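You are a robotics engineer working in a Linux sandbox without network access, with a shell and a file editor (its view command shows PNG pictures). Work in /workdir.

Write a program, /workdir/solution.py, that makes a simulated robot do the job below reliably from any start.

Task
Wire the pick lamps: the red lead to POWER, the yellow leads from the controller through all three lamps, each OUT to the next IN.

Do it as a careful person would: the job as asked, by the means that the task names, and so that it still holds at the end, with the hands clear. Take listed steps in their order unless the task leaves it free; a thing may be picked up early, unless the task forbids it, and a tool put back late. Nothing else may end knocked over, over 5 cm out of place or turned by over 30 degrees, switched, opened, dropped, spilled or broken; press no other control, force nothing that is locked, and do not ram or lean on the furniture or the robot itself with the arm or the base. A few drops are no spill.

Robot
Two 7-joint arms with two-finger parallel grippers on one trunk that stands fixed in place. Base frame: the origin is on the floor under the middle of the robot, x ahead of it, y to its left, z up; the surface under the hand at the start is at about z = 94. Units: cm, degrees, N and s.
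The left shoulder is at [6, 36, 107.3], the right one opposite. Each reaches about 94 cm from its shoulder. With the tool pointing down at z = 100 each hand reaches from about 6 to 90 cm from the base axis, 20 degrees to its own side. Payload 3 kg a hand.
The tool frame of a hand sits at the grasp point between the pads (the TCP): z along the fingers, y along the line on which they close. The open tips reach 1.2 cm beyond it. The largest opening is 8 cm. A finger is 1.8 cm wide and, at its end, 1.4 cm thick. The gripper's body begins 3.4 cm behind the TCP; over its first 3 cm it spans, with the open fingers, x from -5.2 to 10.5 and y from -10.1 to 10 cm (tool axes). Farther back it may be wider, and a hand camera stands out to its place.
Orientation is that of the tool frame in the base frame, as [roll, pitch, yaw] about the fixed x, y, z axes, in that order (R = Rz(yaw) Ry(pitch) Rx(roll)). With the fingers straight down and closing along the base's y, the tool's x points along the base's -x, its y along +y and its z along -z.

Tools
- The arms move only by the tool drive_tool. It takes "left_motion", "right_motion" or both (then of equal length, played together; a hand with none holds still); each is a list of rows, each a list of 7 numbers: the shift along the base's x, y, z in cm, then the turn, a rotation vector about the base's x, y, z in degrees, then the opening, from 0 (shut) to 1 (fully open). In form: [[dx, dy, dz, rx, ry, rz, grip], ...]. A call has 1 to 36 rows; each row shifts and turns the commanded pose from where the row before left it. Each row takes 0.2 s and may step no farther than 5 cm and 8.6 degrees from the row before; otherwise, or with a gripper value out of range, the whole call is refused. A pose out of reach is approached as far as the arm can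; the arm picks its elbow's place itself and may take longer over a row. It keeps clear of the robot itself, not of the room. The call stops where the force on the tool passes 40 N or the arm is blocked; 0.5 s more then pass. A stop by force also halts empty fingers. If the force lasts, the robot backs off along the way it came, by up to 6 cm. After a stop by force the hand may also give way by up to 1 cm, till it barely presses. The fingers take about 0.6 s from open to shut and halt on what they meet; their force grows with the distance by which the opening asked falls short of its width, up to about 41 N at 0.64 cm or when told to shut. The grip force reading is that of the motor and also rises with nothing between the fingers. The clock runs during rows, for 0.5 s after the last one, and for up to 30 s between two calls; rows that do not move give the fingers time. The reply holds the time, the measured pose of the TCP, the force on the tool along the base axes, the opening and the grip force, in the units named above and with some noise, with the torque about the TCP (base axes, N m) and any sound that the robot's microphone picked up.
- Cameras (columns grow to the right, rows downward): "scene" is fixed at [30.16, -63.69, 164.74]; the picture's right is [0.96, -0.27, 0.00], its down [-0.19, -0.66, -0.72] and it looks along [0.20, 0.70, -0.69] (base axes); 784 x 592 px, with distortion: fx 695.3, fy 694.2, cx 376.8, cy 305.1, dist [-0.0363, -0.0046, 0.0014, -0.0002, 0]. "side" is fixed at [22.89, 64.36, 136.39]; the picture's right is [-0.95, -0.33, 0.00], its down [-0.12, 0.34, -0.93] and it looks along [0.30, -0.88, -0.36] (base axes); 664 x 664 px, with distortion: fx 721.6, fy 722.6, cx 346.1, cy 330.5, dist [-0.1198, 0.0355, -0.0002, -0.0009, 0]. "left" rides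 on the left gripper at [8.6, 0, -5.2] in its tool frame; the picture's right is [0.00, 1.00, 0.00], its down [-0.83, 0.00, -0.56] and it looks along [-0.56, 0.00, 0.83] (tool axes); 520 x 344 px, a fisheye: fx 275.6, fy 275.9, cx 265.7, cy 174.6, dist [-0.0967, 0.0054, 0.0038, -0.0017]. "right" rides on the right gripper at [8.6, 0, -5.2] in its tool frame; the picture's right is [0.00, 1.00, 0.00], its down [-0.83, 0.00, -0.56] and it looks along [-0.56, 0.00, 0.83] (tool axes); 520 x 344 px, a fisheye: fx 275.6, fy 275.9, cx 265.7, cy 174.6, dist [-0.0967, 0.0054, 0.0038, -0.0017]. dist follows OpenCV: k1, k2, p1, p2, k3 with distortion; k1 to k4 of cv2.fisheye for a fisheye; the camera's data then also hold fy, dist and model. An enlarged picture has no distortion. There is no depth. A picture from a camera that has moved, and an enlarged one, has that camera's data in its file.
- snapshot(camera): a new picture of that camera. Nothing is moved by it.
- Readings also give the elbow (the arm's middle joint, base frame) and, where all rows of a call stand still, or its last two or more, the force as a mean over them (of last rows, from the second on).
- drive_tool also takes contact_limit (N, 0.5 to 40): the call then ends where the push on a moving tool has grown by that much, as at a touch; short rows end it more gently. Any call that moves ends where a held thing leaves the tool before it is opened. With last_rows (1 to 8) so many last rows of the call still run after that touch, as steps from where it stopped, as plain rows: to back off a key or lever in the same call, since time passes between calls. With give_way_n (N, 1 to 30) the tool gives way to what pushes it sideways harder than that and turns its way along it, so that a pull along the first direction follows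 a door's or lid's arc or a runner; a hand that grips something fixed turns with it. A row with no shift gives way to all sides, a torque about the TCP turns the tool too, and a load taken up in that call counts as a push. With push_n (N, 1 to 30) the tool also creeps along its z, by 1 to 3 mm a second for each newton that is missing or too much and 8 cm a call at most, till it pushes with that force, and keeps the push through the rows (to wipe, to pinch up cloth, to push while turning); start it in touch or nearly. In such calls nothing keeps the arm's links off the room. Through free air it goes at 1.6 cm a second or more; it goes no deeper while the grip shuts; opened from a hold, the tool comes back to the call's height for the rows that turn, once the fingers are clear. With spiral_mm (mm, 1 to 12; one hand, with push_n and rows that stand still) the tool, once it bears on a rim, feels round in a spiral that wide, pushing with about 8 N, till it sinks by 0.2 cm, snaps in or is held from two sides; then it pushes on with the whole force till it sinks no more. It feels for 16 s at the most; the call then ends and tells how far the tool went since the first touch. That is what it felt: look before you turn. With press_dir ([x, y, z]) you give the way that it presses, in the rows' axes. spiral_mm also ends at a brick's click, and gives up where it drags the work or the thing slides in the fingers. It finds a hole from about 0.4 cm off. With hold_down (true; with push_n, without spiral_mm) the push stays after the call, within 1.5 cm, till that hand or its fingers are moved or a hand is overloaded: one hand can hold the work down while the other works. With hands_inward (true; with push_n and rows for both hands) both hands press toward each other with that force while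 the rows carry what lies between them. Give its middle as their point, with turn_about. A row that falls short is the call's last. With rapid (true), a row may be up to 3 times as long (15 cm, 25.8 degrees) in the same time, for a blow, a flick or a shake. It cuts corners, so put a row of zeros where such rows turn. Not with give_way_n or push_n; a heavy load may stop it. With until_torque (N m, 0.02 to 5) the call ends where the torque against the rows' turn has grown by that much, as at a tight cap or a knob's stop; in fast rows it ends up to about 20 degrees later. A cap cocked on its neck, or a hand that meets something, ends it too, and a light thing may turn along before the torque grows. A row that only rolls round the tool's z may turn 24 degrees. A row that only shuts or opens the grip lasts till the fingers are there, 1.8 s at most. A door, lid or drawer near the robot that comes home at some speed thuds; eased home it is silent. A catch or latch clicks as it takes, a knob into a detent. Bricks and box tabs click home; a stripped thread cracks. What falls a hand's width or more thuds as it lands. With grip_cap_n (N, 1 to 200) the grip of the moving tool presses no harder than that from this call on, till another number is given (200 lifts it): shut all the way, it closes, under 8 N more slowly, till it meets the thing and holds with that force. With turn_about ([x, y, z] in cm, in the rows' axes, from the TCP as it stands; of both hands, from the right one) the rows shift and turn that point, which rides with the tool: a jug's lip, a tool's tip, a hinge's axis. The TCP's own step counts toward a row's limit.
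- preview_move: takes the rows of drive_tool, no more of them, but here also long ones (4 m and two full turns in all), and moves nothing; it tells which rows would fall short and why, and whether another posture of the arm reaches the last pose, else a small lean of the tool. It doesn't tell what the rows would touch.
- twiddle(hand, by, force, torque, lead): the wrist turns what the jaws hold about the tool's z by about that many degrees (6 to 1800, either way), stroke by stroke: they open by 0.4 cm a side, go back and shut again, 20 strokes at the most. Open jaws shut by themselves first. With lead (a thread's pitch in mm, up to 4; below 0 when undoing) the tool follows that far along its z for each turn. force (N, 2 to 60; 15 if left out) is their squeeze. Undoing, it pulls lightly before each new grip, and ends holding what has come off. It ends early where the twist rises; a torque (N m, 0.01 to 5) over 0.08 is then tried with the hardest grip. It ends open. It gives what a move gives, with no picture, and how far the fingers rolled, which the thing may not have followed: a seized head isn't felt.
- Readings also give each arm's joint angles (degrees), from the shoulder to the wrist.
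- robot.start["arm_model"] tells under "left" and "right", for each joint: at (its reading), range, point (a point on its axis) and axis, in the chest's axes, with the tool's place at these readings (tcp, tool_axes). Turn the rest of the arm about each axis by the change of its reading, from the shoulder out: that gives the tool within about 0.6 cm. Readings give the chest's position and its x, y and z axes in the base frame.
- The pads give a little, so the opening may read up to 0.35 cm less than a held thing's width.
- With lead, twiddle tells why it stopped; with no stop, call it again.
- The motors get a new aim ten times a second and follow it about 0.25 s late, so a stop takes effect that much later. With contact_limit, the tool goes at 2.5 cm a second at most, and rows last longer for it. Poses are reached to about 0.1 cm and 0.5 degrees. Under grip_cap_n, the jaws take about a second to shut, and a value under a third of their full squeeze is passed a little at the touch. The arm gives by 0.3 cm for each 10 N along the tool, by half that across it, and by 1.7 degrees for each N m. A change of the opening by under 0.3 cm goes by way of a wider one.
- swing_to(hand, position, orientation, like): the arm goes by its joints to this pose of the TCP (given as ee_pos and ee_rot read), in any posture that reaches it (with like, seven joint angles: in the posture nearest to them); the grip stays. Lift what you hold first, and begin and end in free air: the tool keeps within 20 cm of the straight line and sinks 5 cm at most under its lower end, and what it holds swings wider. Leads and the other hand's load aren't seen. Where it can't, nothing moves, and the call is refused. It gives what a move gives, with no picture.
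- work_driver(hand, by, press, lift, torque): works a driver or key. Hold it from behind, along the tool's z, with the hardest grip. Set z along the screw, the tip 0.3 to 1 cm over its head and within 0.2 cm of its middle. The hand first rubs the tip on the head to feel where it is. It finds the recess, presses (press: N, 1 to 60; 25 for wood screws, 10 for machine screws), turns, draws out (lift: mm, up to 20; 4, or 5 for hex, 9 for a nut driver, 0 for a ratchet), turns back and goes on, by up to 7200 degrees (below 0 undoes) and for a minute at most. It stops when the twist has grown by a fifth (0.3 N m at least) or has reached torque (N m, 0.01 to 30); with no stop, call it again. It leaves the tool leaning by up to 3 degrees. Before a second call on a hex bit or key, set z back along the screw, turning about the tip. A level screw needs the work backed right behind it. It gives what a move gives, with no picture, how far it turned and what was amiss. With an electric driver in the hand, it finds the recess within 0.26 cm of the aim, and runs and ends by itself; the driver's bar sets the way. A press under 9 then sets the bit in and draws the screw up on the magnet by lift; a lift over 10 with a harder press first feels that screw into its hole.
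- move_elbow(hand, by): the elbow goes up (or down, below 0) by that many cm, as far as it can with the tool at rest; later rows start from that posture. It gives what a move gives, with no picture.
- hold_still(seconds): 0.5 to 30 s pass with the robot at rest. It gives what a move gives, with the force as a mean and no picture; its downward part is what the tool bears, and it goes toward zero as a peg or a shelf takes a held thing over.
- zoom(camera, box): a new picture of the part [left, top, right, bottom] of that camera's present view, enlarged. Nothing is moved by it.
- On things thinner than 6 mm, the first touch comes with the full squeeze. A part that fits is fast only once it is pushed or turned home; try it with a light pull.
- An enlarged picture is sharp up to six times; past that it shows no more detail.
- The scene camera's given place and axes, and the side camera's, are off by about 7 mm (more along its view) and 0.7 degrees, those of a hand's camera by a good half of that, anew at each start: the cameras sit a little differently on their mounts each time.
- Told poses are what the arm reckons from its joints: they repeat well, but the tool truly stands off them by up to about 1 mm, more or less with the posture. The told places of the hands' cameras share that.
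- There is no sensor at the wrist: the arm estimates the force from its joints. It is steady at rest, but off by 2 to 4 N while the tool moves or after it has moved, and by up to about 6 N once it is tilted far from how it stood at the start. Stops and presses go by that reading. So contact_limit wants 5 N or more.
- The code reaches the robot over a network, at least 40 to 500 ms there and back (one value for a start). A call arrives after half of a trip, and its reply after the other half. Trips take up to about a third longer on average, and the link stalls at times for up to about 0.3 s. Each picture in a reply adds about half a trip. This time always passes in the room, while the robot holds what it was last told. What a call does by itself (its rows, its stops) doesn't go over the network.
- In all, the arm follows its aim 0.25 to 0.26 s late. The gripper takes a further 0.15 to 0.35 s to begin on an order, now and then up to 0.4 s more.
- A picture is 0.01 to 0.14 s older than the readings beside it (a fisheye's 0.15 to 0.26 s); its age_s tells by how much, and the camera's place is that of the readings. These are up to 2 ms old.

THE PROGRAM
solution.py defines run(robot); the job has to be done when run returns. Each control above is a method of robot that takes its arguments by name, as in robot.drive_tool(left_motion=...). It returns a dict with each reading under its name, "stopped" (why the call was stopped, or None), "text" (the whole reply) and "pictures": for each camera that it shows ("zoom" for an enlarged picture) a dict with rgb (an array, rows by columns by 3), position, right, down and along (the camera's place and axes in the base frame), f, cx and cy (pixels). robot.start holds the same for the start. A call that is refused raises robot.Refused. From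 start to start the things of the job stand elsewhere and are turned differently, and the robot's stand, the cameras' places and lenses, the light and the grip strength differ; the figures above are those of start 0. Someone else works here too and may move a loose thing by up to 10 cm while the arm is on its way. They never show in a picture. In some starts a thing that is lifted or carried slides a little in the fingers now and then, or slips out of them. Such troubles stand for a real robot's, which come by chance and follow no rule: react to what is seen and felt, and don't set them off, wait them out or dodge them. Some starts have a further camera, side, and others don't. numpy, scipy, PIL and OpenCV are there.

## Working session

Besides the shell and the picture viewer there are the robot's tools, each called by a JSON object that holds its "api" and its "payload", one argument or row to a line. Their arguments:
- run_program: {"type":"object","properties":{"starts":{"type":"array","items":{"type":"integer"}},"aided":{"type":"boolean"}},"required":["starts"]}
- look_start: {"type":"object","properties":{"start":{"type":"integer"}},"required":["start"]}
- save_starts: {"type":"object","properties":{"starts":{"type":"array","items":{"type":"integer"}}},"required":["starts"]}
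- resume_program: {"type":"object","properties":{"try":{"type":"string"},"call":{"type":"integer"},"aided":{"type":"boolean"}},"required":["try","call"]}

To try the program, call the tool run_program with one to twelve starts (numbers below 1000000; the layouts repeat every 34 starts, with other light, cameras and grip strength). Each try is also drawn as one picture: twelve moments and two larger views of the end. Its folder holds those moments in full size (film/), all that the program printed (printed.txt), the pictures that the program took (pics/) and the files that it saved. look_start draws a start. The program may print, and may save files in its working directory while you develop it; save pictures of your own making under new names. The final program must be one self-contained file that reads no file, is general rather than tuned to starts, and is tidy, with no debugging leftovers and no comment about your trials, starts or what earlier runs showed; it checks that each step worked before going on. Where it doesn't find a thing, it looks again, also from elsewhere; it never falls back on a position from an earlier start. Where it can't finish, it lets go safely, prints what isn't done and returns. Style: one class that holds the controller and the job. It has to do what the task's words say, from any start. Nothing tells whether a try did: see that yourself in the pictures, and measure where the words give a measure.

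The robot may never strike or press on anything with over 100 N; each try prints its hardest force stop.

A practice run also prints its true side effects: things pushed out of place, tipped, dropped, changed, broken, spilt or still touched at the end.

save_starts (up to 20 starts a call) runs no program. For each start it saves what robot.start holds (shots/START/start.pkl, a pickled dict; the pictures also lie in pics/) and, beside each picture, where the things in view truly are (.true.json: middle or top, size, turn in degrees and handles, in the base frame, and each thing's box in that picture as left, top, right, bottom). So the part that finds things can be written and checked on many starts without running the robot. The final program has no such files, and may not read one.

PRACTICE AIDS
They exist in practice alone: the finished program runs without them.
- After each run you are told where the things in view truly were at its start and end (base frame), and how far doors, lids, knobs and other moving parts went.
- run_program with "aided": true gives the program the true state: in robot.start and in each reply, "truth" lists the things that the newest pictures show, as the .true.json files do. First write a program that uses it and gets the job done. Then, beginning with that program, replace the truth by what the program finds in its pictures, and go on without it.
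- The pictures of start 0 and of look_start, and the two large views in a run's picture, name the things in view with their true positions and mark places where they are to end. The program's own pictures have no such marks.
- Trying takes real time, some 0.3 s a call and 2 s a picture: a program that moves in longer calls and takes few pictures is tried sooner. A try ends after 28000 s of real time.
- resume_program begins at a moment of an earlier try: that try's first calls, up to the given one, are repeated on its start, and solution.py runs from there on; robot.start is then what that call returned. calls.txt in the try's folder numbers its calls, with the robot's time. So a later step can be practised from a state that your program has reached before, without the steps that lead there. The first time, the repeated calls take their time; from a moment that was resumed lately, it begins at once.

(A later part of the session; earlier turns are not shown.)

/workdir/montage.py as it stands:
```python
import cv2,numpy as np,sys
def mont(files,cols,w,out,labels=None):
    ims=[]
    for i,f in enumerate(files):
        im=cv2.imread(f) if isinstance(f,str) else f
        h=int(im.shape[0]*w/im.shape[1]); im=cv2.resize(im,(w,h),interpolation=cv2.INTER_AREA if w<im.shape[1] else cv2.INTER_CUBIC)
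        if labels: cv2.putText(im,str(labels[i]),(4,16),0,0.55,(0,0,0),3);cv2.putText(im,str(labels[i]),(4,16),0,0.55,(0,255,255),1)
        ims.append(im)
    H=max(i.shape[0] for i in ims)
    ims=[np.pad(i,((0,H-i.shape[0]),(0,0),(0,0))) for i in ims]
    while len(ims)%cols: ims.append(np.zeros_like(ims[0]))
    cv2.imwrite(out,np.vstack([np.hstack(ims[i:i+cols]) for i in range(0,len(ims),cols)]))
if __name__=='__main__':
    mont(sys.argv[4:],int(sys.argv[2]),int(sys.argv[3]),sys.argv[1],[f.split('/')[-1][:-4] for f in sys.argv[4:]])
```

View /workdir/v/a.png

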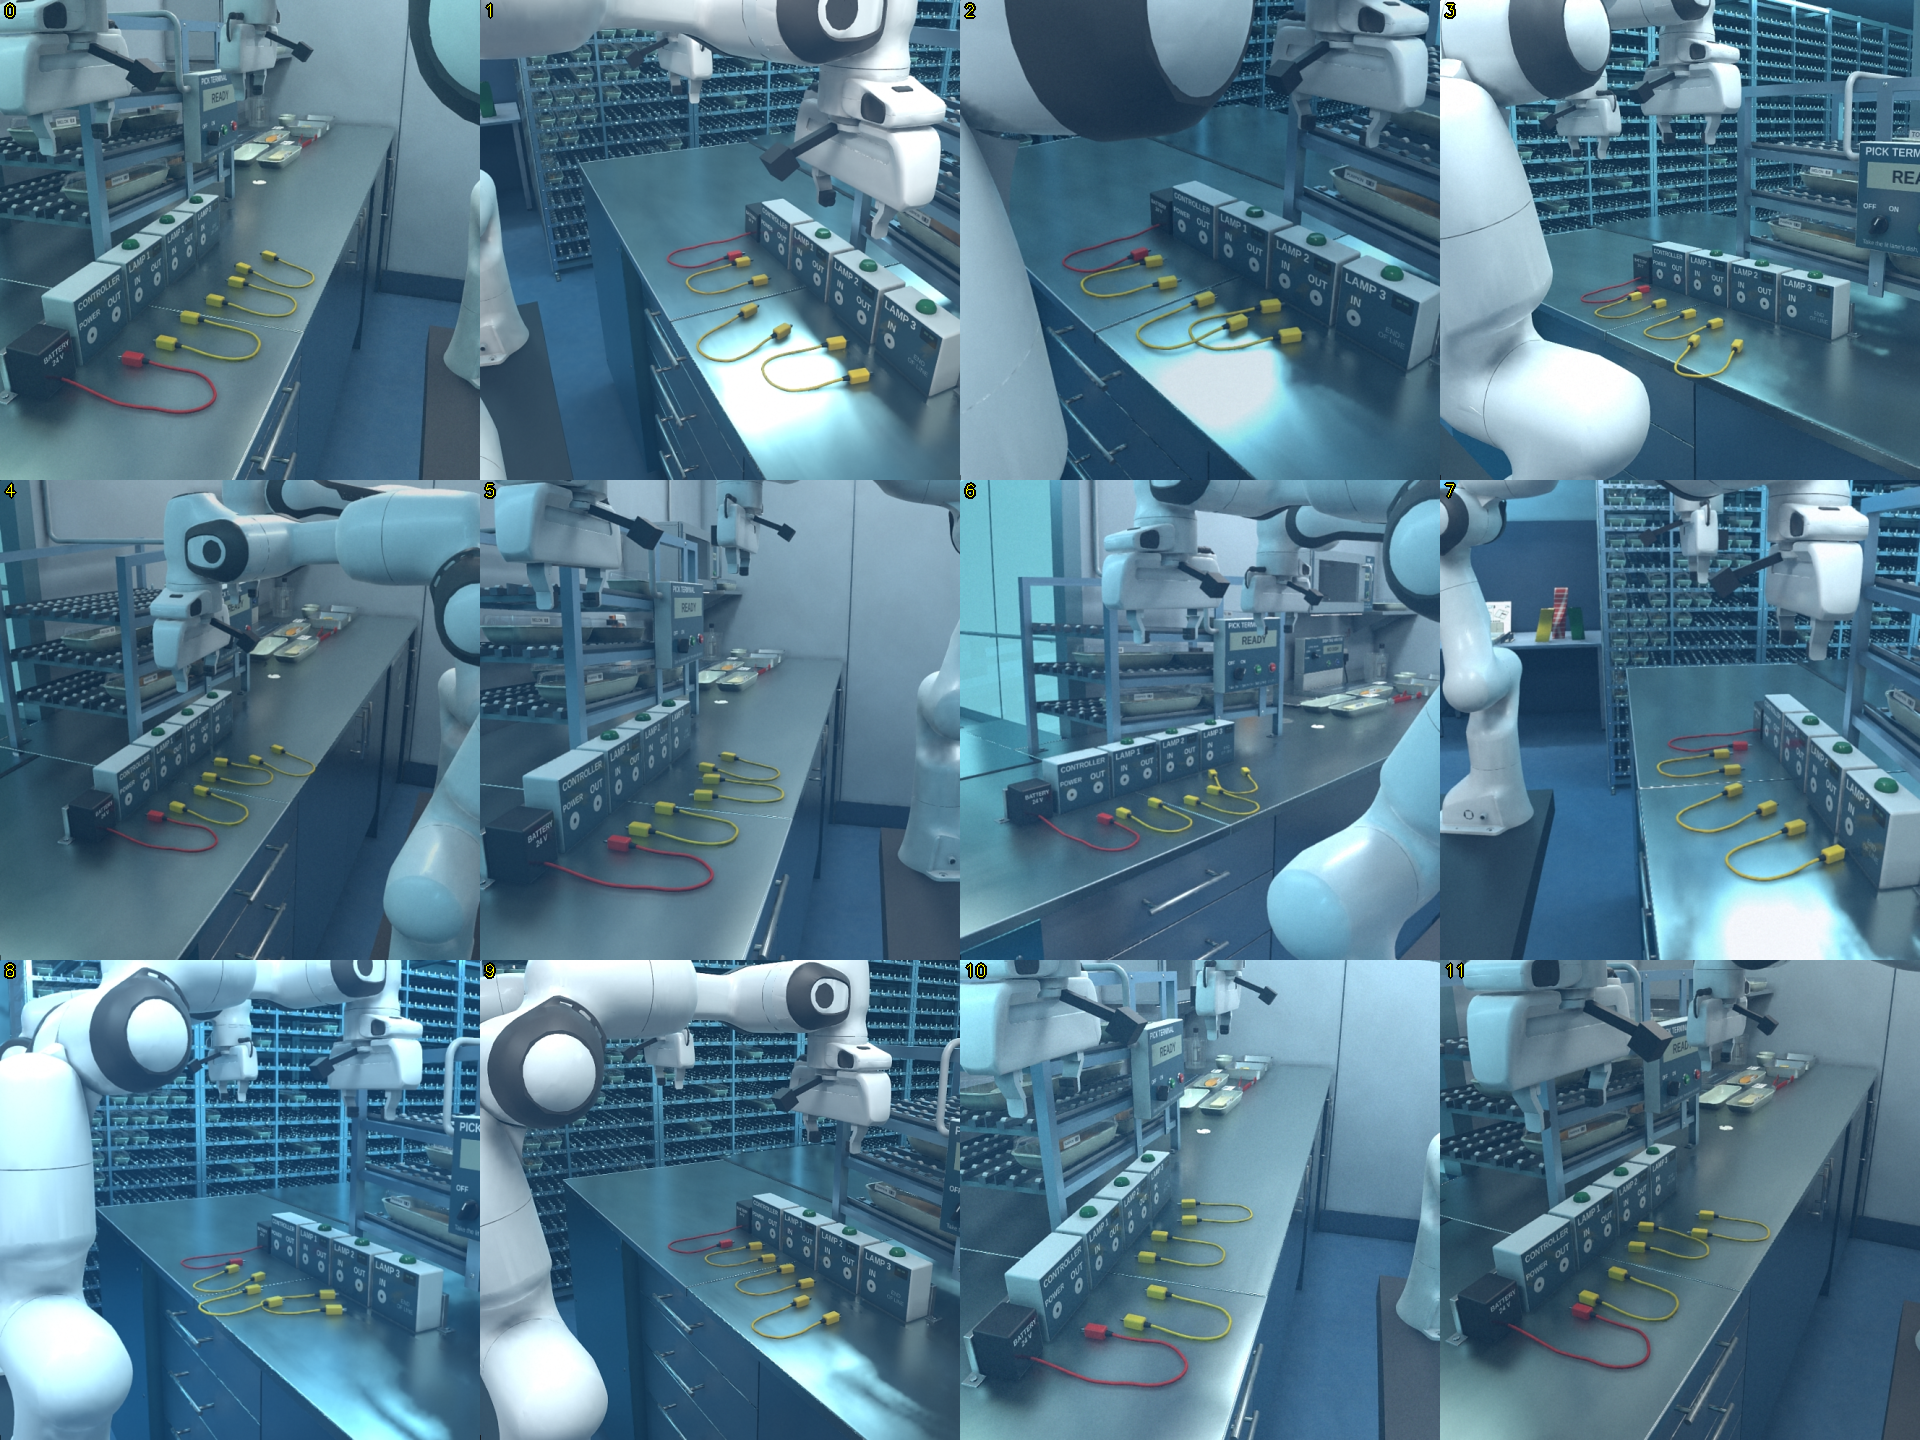

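View /workdir/v/b.png

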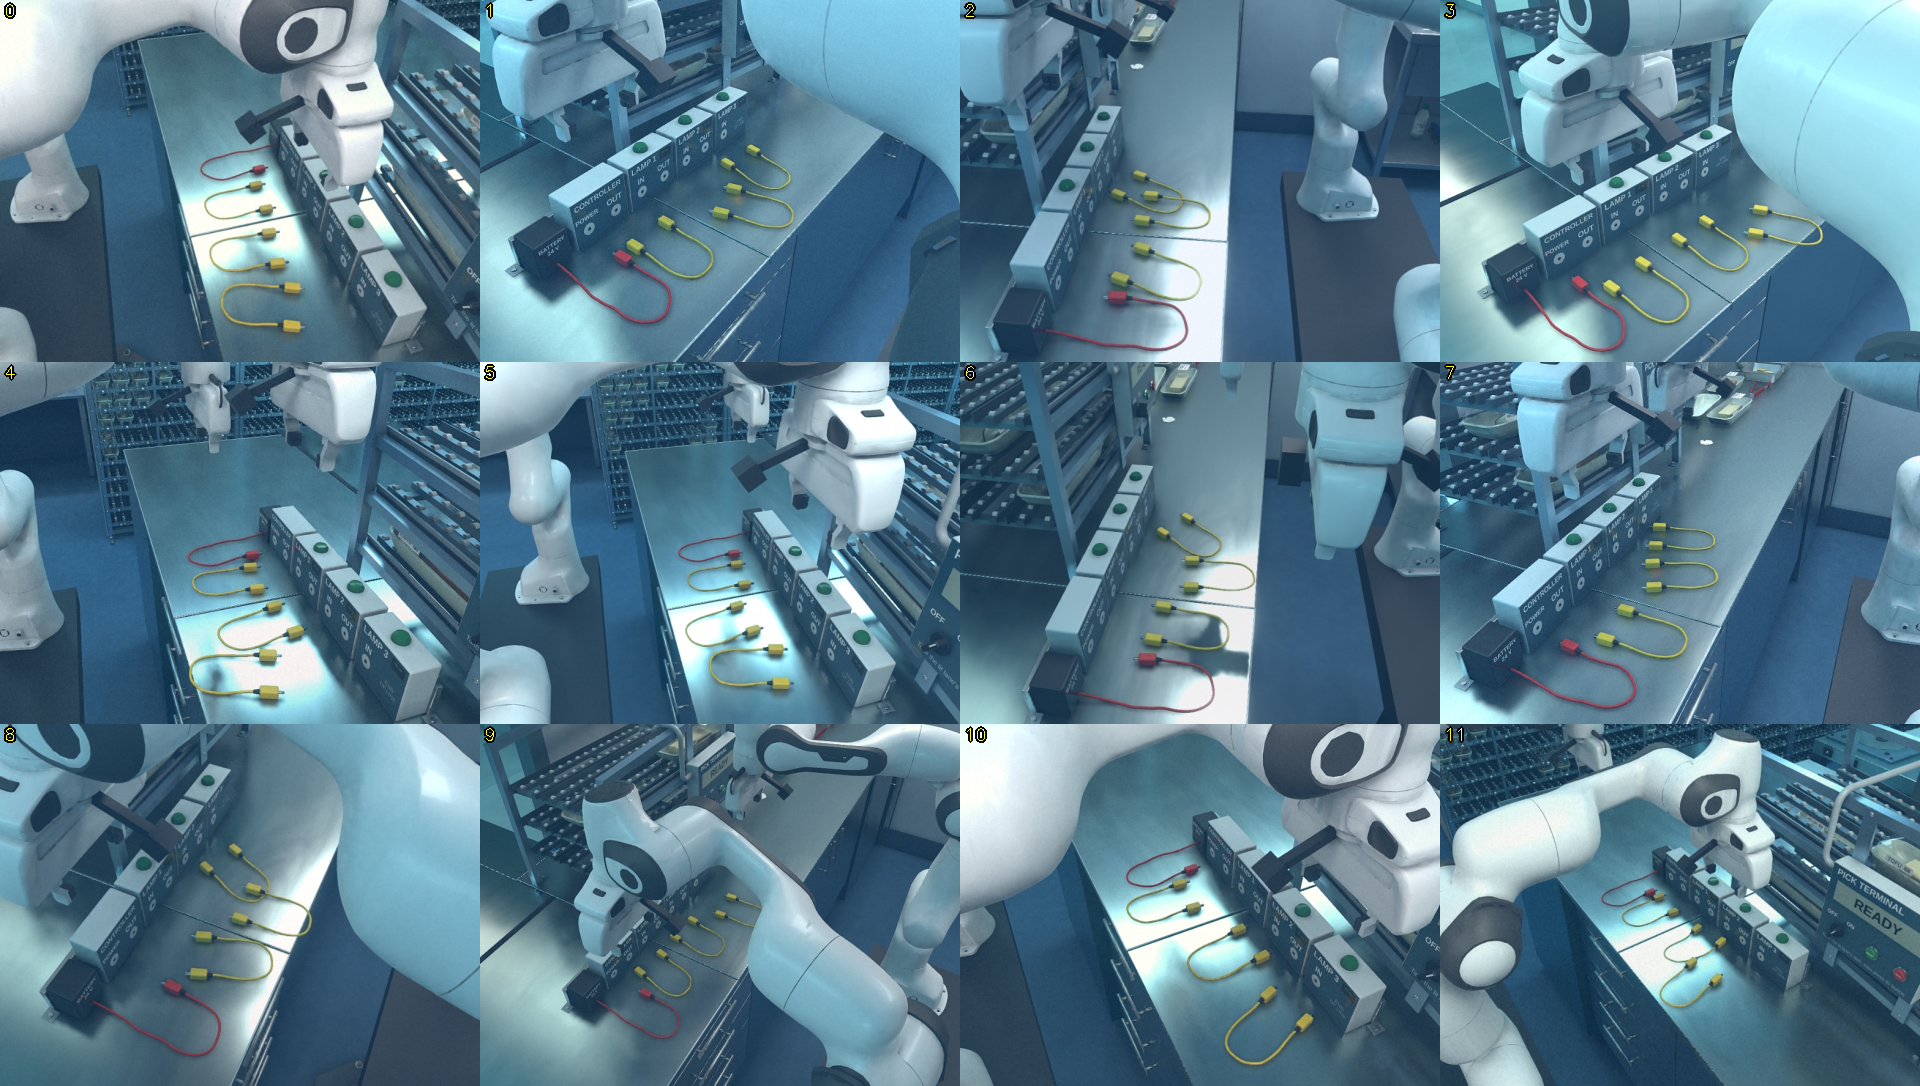

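```bash
cd /workdir; python3 -c "
from montage import *
mont([f'shots/{i}/pics/000_side.png' for i in range(12,24)],4,480,'v/a.png',list(range(12,24)))
mont([f'shots/{i}/pics/000_side.png' for i in range(24,34)],4,480,'v/b.png',list(range(24,34)))
im=cv2.imread('shots/2/pics/000_side.png')[220:520,120:664]
cv2.imwrite('v/d.png',cv2.resize(im,None,fx=3,fy=3,interpolation=cv2.INTER_CUBIC))
"
```

```text
(no output)
```

View /workdir/v/a.png

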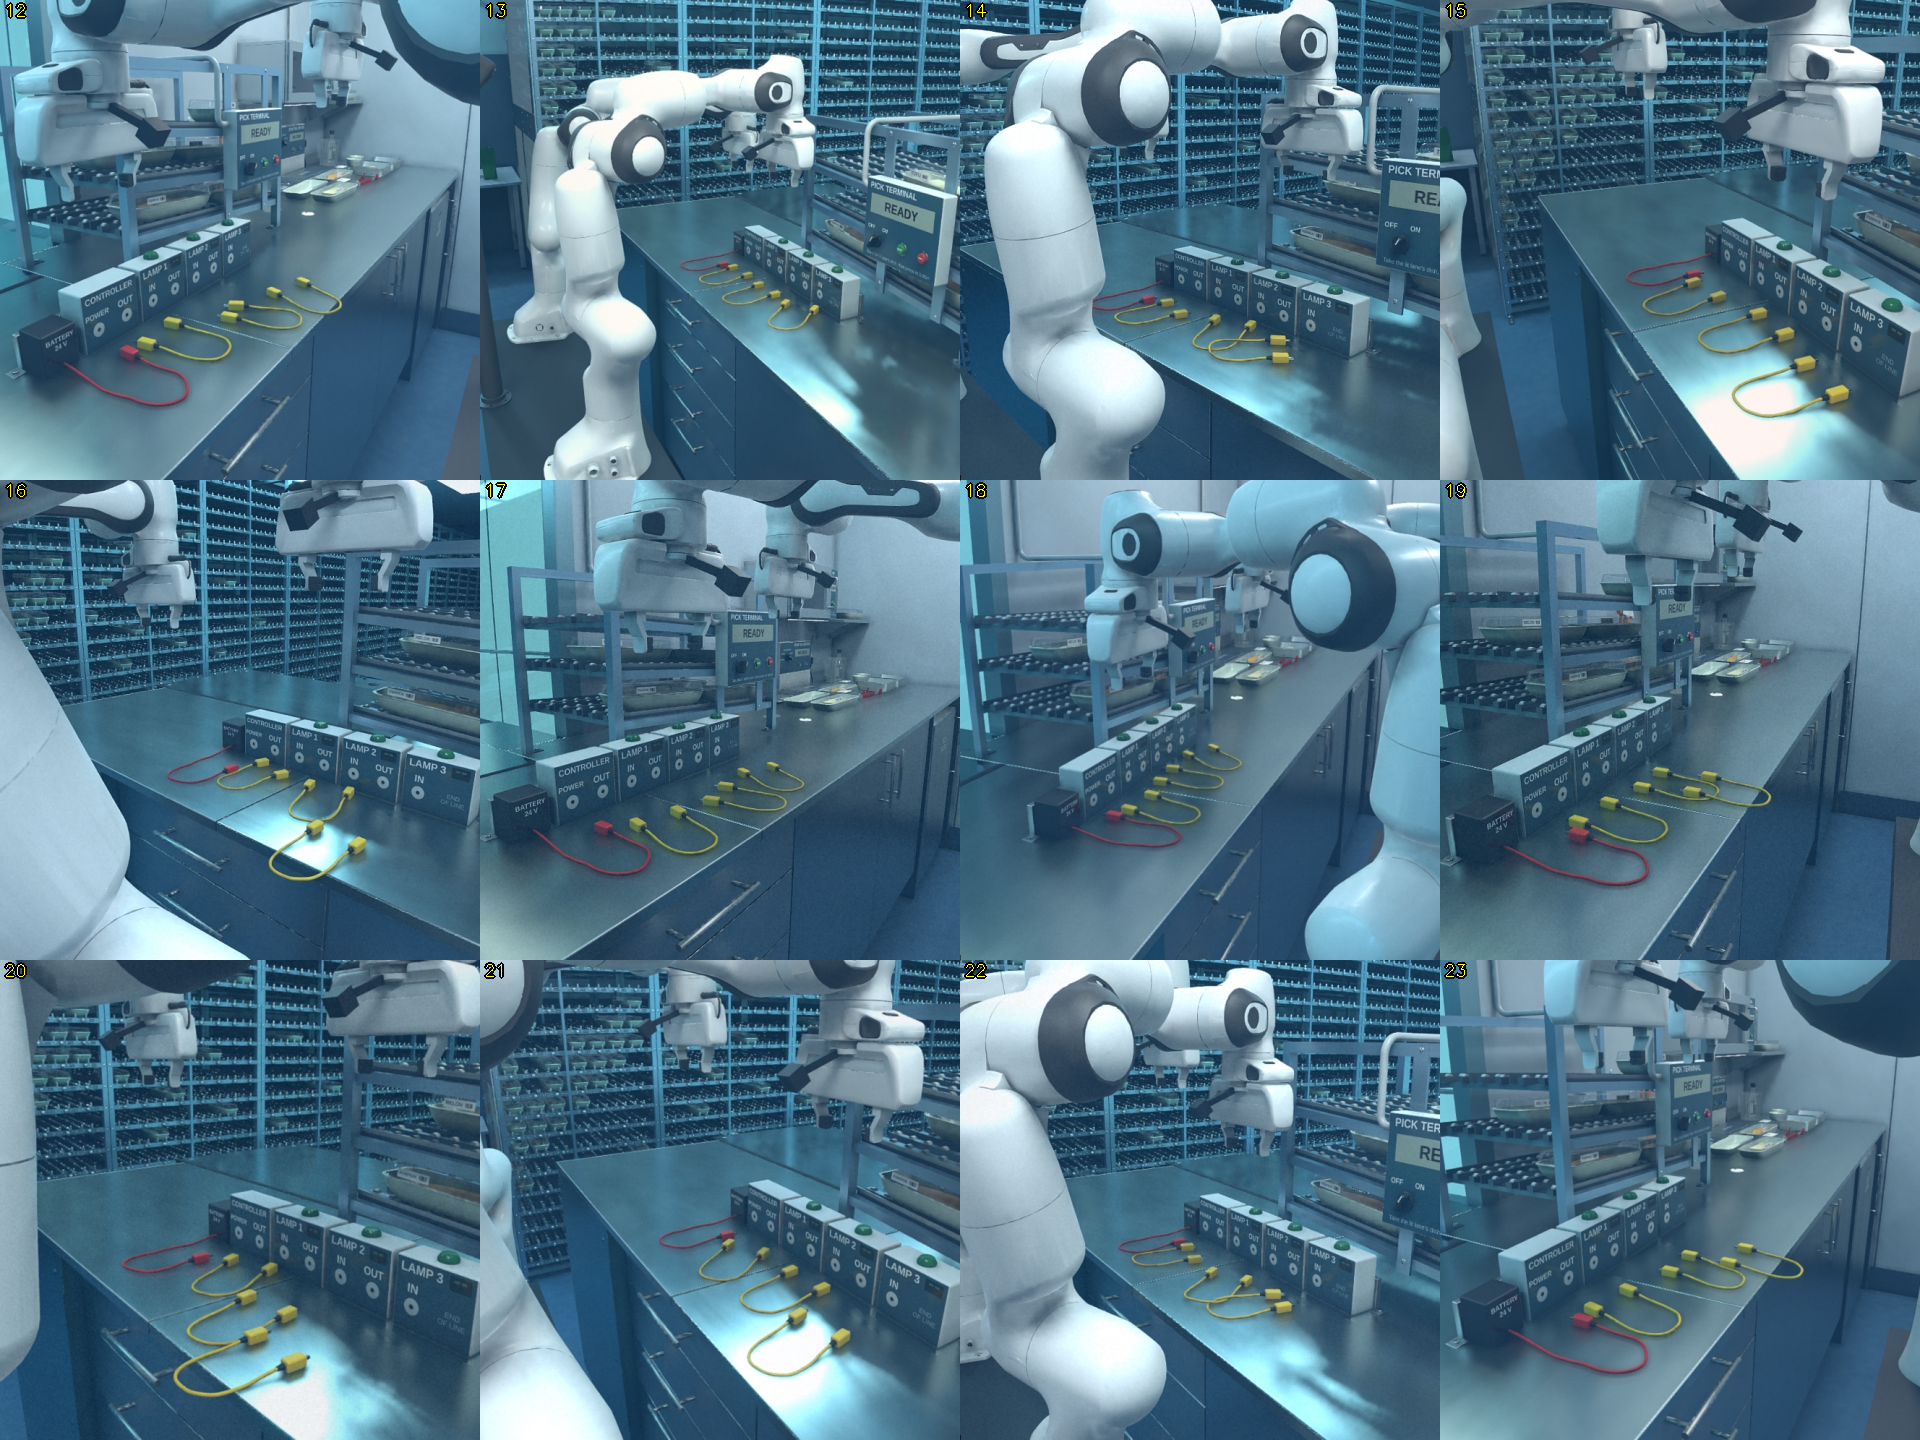

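View /workdir/v/d.png

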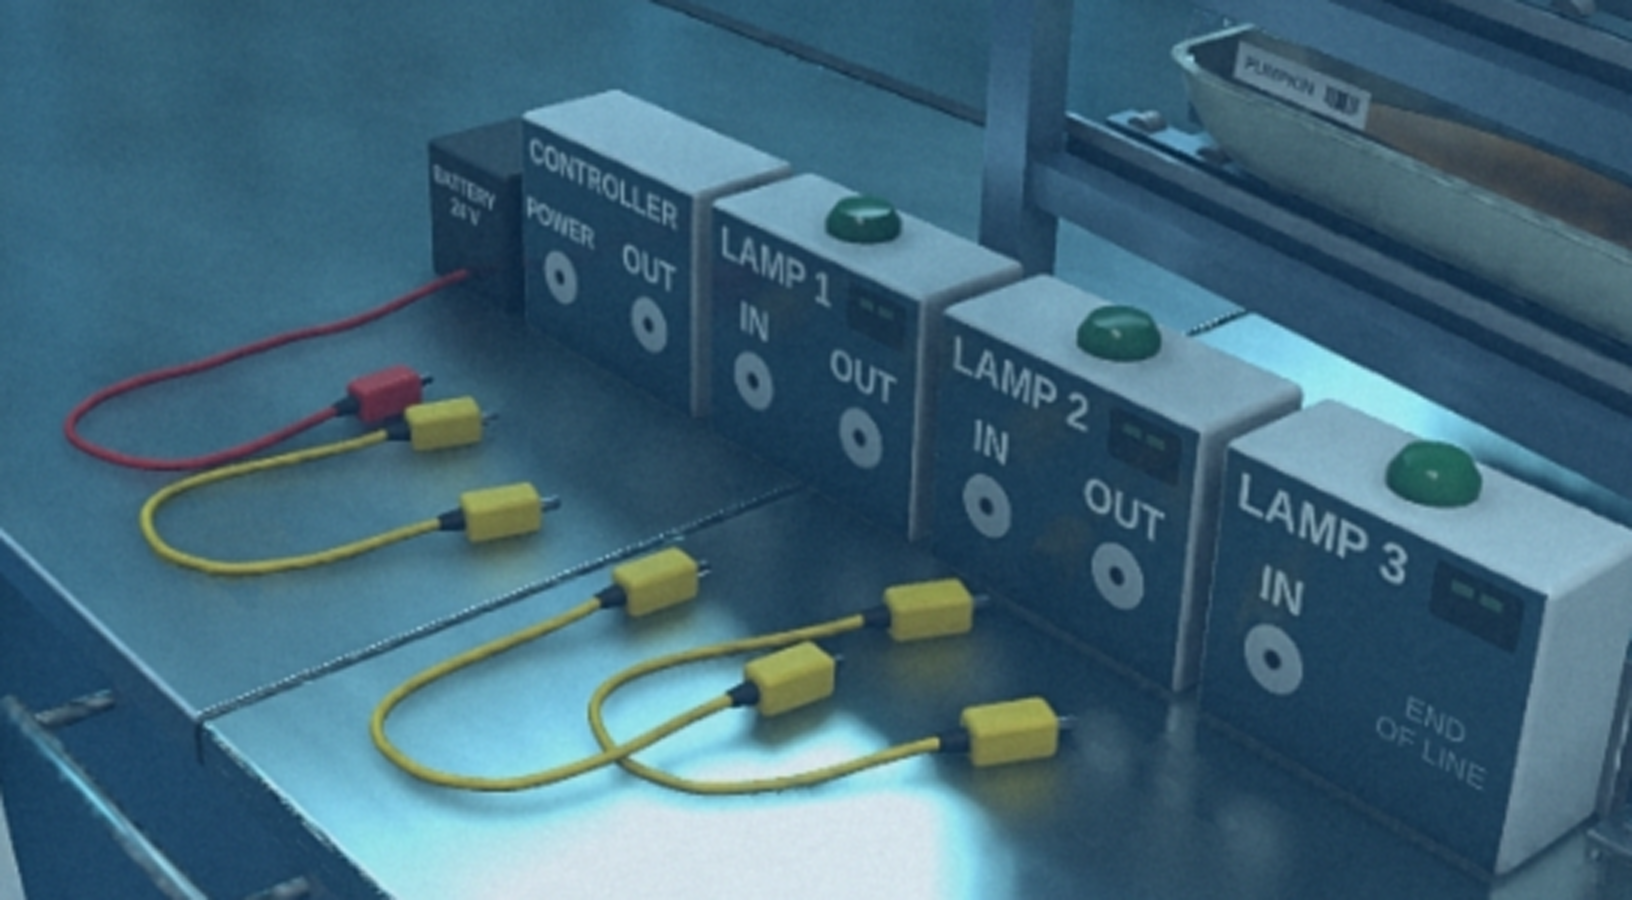

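View /workdir/v/c.png

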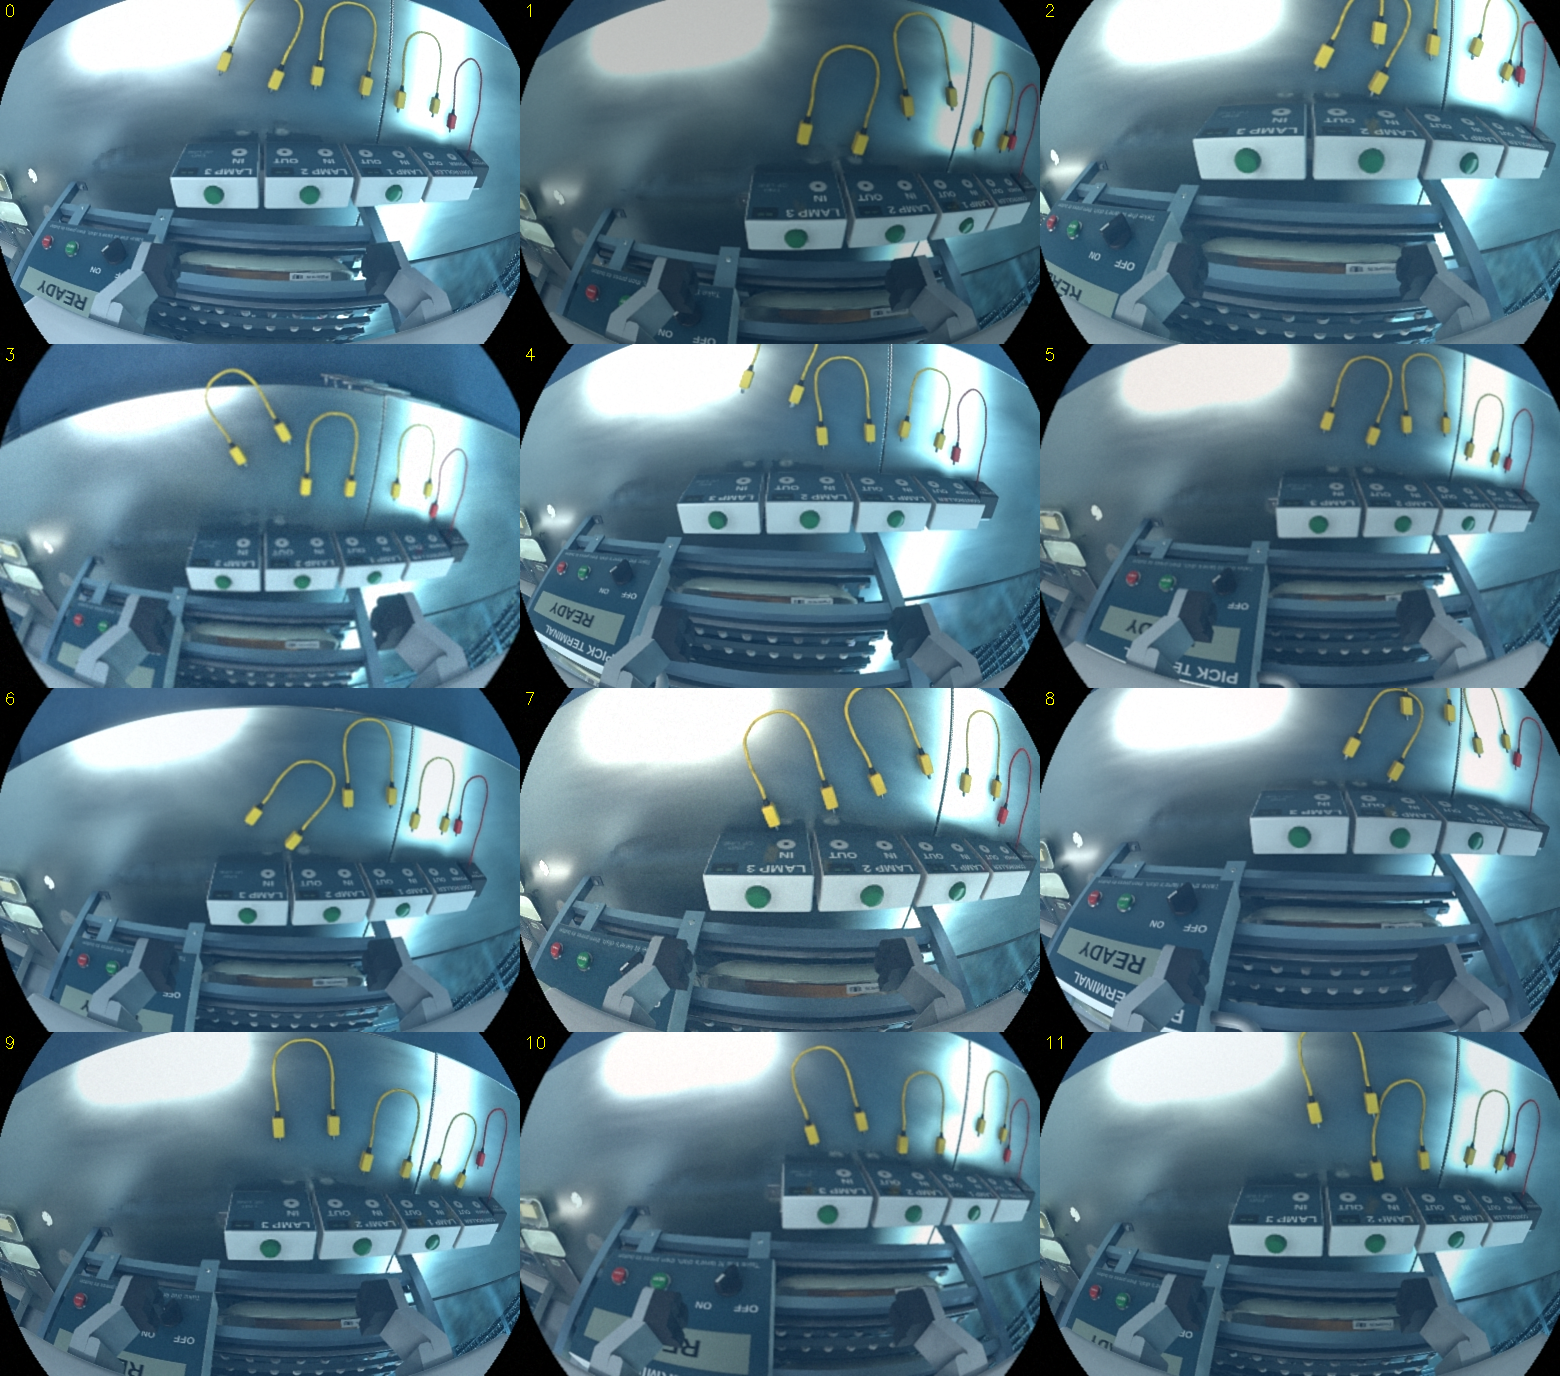

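```bash
cd /workdir; cat > lib.py <<'E'
import numpy as np, cv2, time, pickle, os
from scipy.spatial.transform import Rotation as Rot
DOWN=np.diag([-1.,1,-1])
def toolR(tilt=0,yaw=0,roll=0):
    return Rot.from_euler('z',yaw,degrees=True).as_matrix()@Rot.from_euler('x',roll,degrees=True).as_matrix()@Rot.from_euler('y',-tilt,degrees=True).as_matrix()@DOWN
class Ctl:
    def __init__(s,robot):
        s.r=robot; s.last=robot.start; s.n=0
        s.p={h:np.array(s.last[h+'_ee_pos']) for h in('left','right')}
        s.R={h:Rot.from_euler('xyz',s.last[h+'_ee_rot'],degrees=True).as_matrix() for h in('left','right')}
        s.g={h:s.last[h+'_opening']/8 for h in('left','right')}
    def sync(s,h):
        s.p[h]=np.array(s.last[h+'_ee_pos']); s.R[h]=Rot.from_euler('xyz',s.last[h+'_ee_rot'],degrees=True).as_matrix()
    def go(s,h,p=None,R=None,g=None,step=3,still=0,**kw):
        p=s.p[h] if p is None else np.array(p,float); R=s.R[h] if R is None else R
        g=s.g[h] if g is None else g
        d=p-s.p[h]; rv=Rot.from_matrix(R@s.R[h].T).as_rotvec(degrees=True)
        n=int(max(1,np.ceil(np.linalg.norm(d)/step),np.ceil(np.linalg.norm(rv)/6)))
        rows=[[*(d/n),*(rv/n),min(1,g)]]*n+[[0]*6+[min(1,g)]]*still
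        rows=[[float(v) for v in r] for r in rows]
        t=time.time()
        s.last=s.r.drive_tool(**{h+'_motion':rows},**kw)
        s.p[h],s.R[h],s.g[h]=p,R,g
        L=s.last
        print(f"go {h} {np.round(p,2)} -> {L[h+'_ee_pos']} rot {L[h+'_ee_rot']} F {L[h+'_ft_force']} M {L[h+'_moment']} op {L[h+'_opening']} gf {L[h+'_grasp_force']} t {L['clock']} stop {L['stopped']} wall {time.time()-t:.1f} pics {list(L.get('pictures',{}))}")
        if L['stopped']: s.sync(h); print(L['text'])
        return L
    def keep(s,rep,name):
        d={k:v for k,v in rep.items() if k!='pictures'}
        d['pictures']={c:dict(p) for c,p in rep['pictures'].items()}
        pickle.dump(d,open(f'{name}.pkl','wb'))
    def snap(s,c,name):
        t=time.time(); r=s.r.snapshot(camera=c); s.keep(r,name); print('snap',c,time.time()-t,r.get('clock')); return r
    def zoom(s,c,box,name):
        t=time.time(); r=s.r.zoom(camera=c,box=[int(b) for b in box]); s.keep(r,name); print('zoom',c,time.time()-t,r.get('clock')); return r
def axes(p): return np.array([p['right'],p['down'],p['along']])
def project(p,X):
    X=np.atleast_2d(np.array(X,float)); c=(X-p['position'])@axes(p).T
    f=p['f'];fy=p.get('fy',f); m=p.get('model'); k=p.get('dist')
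    if m=='fisheye':
        r=np.hypot(c[:,0],c[:,1])+1e-12; th=np.arctan2(r,c[:,2]); t2=th*th
        d=th*(1+t2*(k[0]+t2*(k[1]+t2*(k[2]+t2*k[3])))); x=c[:,0]/r*d;y=c[:,1]/r*d
    else:
        x=c[:,0]/c[:,2];y=c[:,1]/c[:,2]
        if m=='radial':
            r2=x*x+y*y; q=1+r2*(k[0]+r2*(k[1]+r2*k[4]))
            x,y=x*q+2*k[2]*x*y+k[3]*(r2+2*x*x),y*q+k[2]*(r2+2*y*y)+2*k[3]*x*y
    return np.c_[p['cx']+f*x,p['cy']+fy*y]
def rays(p,uv):
    uv=np.atleast_2d(np.array(uv,float)); f=p['f'];fy=p.get('fy',f); m=p.get('model'); k=p.get('dist')
    x=(uv[:,0]-p['cx'])/f;y=(uv[:,1]-p['cy'])/fy
    if m=='fisheye':
        d=np.hypot(x,y)+1e-12; th=d.copy()
        for _ in range(20):
            t2=th*th; th=d/(1+t2*(k[0]+t2*(k[1]+t2*(k[2]+t2*k[3]))))
        c=np.c_[x/d*np.sin(th),y/d*np.sin(th),np.cos(th)]
    else:
        if m=='radial':
            q=cv2.undistortPoints(np.c_[x,y][:,None],np.eye(3),np.array(k))[:,0]; x,y=q.T
        c=np.c_[x,y,np.ones_like(x)]; c/=np.linalg.norm(c,axis=1)[:,None]
    return c@axes(p)
def box_at(p,X,w,h=None):
    u,v=project(p,X)[0]; h=h or w*p['rgb'].shape[0]/p['rgb'].shape[1]
    return [u-w/2,v-h/2,u+w/2,v+h/2]
E
cat > solution.py <<'E'
import sys,os
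sys.path.insert(0,'/workdir')
from lib import *
def run(robot):
    print(os.getcwd(), type(robot), [a for a in dir(robot) if not a.startswith('_')])
    c=Ctl(robot)
    c.go('left',[45,30,125])
    print(c.last['text'])
    r=c.go('right',[52,-17,106],toolR(15),g=0.35,still=2)
    r=c.snap('right','a'); print(r['text'])
    p=r['pictures']['right']
    z=c.zoom('right',box_at(p,[64.2,-17,98],130),'az'); print(z['text'],{k:(v if k!='rgb' else v.shape) for k,v in z['pictures']['zoom'].items()})
    z=c.zoom('right',box_at(p,[52.7,-17.1,94.8],100),'az2')
    r=c.go('right',[56,-17,100],toolR(15),g=0.35,still=2)
    r=c.snap('right','b'); p=r['pictures']['right']
    z=c.zoom('right',box_at(p,[64.2,-17,98],160),'bz')
    z=c.zoom('right',[160,200,370,344],'bz2')
    r=c.snap('scene','c'); p=r['pictures']['scene']
    z=c.zoom('scene',box_at(p,[56,-17,100],260),'cz')
    r=c.snap('side','d'); p=r['pictures']['side']
    z=c.zoom('side',box_at(p,[56,-17,100],200),'dz')
    c.go('right',[50,-17,115],toolR(0))
E
```

```text
(no output)
```

{"api": "run_program", "payload": {
  "starts": [0]
}}

```text
start 0: the program crashed; ended at 10 s after 8 calls; force stops 0; side effects: none; picture: runs/004_start0/film.png
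truly, at the start (base frame, cm): red lead middle [51.9, 15.7, 94.4]; red plug middle [58.0, 10.9, 94.8], turned -86.0 degrees; yellow lead middle [47.0, 1.8, 94.3]; yellow plug middle [55.4, 5.6, 94.8], turned -91.0 degrees; yellow plug middle [55.3, -2.4, 94.8], turned -91.0 degrees; yellow lead middle [44.9, -12.1, 94.3]; yellow plug middle [53.6, -9.1, 94.8], turned -97.0 degrees; yellow plug middle [52.7, -17.1, 94.8], turned -97.0 degrees; yellow lead middle [44.2, -23.7, 94.3]; yellow plug middle [53.5, -23.2, 94.8], turned -112.0 degrees; yellow plug middle [50.5, -30.6, 94.8], turned -112.0 degrees; terminal power switch middle [68.0, -44.0, 115.8], turned to 30.0 degrees (shut -30.0, open 30.0); dish lid middle [81.0, -25.8, 111.6], turned -90.0 degrees; pumpkin slice middle [80.8, -25.6, 108.5], turned -90.0 degrees; next order key middle [68.4, -52.5, 116.2], slid to -0.0 (shut 0.0, open 0.3); long dish middle [81.0, -25.6, 108.7], turned -90.0 degrees
truly, at the end (base frame, cm): red lead middle [51.9, 15.7, 94.4]; red plug middle [58.0, 10.9, 94.8], turned -86.0 degrees; yellow lead middle [47.0, 1.8, 94.3]; yellow plug middle [55.4, 5.6, 94.8], turned -91.0 degrees; yellow plug middle [55.3, -2.4, 94.8], turned -91.0 degrees; yellow lead middle [44.9, -12.1, 94.3]; yellow plug middle [53.6, -9.1, 94.8], turned -97.0 degrees; yellow plug middle [52.7, -17.1, 94.8], turned -97.0 degrees; yellow lead middle [44.2, -23.7, 94.3]; yellow plug middle [53.5, -23.2, 94.8], turned -112.0 degrees; yellow plug middle [50.5, -30.6, 94.8], turned -112.0 degrees; pumpkin slice middle [80.8, -25.6, 108.5], turned -90.0 degrees; long dish middle [81.0, -25.6, 108.7], turned -90.0 degrees; top tool drawer unit drawer middle [62.5, 4.7, 81.9], slid to 0.0 (shut 0.0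, open 48.0); dish lid middle [81.0, -25.8, 111.6], turned -90.0 degrees; terminal power switch middle [68.0, -44.0, 115.8], turned to 30.0 degrees (shut -30.0, open 30.0)
truly, parts that move: terminal power switch turns from -30 (shut) to 30 (open) degrees: 30 at the start, 30 to 30 on the way, 30 at the end; next order key slides from 0 (shut) to 3 (open) mm: -0 at the start, -0 to -0 on the way, -0 at the end; top tool drawer unit drawer slides from 0 (shut) to 480 (open) mm: 0 at the start, 0 to 0 on the way, 0 at the end
[45.0, 29.94, 125.06] rot [-179.9, 0.1, 179.9] F [-0.3, -1.0, -0.6] M [0.09, -0.18, 0.03] op 7.99 gf 0.0 t 2.4 stop None wall 2.8 pics []
clock: 2.4
left_ee_pos: [45.0, 29.94, 125.06]
left_ee_rot: [-179.9, 0.1, 179.9]
left_ft_force: [-0.3, -1.0, -0.6]
left_moment: [0.09, -0.18, 0.03]
left_opening: 7.99
left_grasp_force: 0.0
left_joint angles: [11.0, -29.0, -1.7, 121.1, -0.7, 87.7, 9.5]
left_elbow: [-1.91, 37.8, 138.88]
right_ee_pos: [52.59, -24.49, 128.34]
right_ee_rot: [-179.9, -0.1, 179.9]
right_ft_force: [0.4, 0.7, -0.3]
right_moment: [-0.1, -0.02, -0.07]
right_opening: 7.99
right_grasp_force: 0.1
right_joint angles: [7.0, -12.9, 5.9, 101.6, 1.3, 91.4, 12.9]
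right_elbow: [6.8, -35.0, 139.91]
left joints allow a turn about the tool's z of: [290.0, -120.0]
chest position: [0.03, -0.02, 107.29]
chest axes: [[1.0, 0.0, -0.0002], [0.0, 1.0, 0.0001], [0.0002, -0.0001, 1.0]]
go right [ 52. -17. 106.] -> [52.02, -16.94, 106.02] rot [180.0, 14.7, 179.9] F [0.3, 2.6, 0.0] M [-0.23, -0.05, 0.22] op 2.76 gf 0.1 t 5.2 stop None wall 2.6 pics []
snap right 2.7993509769439697 None
taken
zoom right 1.8350467681884766 None
3.61 times; it has an f, cx and cy of its own {'position': array([ 42.38, -16.97, 108.85]), 'right': array([0.0022, 1.    , 0.0016]), 'down': array([ 0.6561, -0.0027,  0.7547]), 'along': array([ 7.547e-01, -6.000e-04, -6.561e-01]), 'f': 994.1, 'cx': 262.7, 'cy': -12.9, 'age_s': 0.204, 'rgb': (520, 520, 3)}
zoom right 1.660393476486206 None
go right [ 56. -17. 100.] -> [55.99, -16.88, 100.01] rot [179.9, 14.7, 179.9] F [-0.1, 0.4, -0.2] M [-0.03, 0.08, 0.07] op 2.76 gf 0.1 t 9.0 stop None wall 2.4 pics []
snap right 1.8103690147399902 None
Traceback (most recent call last):
  File "solution.py", line 16, in run
    z=c.zoom('right',box_at(p,[64.2,-17,98],160),'bz')
  File "/workdir/lib.py", line 35, in zoom
    t=time.time(); r=s.r.zoom(camera=c,box=[int(b) for b in box]); s.keep(r,name); print('zoom',c,time.time()-t,r.get('clock')); return r
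                     ~~~~~~~~^^^^^^^^^^^^^^^^^^^^^^^^^^^^^^^^^^^^
Refused: 349 is not a number from 0 to 344
```

```bash
cd /workdir; ls runs/004_start0 runs/004_start0/*/; cat runs/004_start0/calls.txt; head -3 runs/004_start0/printed.txt; cat >> lib.py <<'E'
def box_at(p,X,w,h=None):
    u,v=project(p,X)[0]; h=h or w; H,W=p['rgb'].shape[:2]
    u=np.clip(u,w/2,W-w/2); v=np.clip(v,h/2,H-h/2)
    return [u-w/2,v-h/2,u+w/2,v+h/2]
E
```

```text
runs/004_start0:
a.pkl
az.pkl
az2.pkl
b.pkl
calls.txt
film
film.png
pics
printed.txt
solution.py

runs/004_start0/film/:
00_0s.png
01_0s.png
02_0s.png
03_5s.png
04_5s.png
05_5s.png
06_5s.png
07_5s.png
08_5s.png
09_10s.png
10_10s.png
11_10s.png

runs/004_start0/pics/:
000_left.json
000_left.png
000_right.json
000_right.png
000_scene.json
000_scene.png
000_side.json
000_side.png
004_right.json
004_right.png
005_zoom.json
005_zoom.png
006_zoom.json
006_zoom.png
008_right.json
008_right.png
1 2.4 s drive_tool
2 5.2 s drive_tool
3 5.7 s snapshot
4 6.3 s zoom
5 6.9 s zoom
6 9.0 s drive_tool
7 9.4 s snapshot
/workdir/runs/004_start0 <class '__main__.Robot'> ['Refused', 'start']
go left [ 45.  30. 125.] -> [45.0, 29.94, 125.06] rot [-179.9, 0.1, 179.9] F [-0.3, -1.0, -0.6] M [0.09, -0.18, 0.03] op 7.99 gf 0.0 t 2.4 stop None wall 2.8 pics []
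clock: 2.4
```

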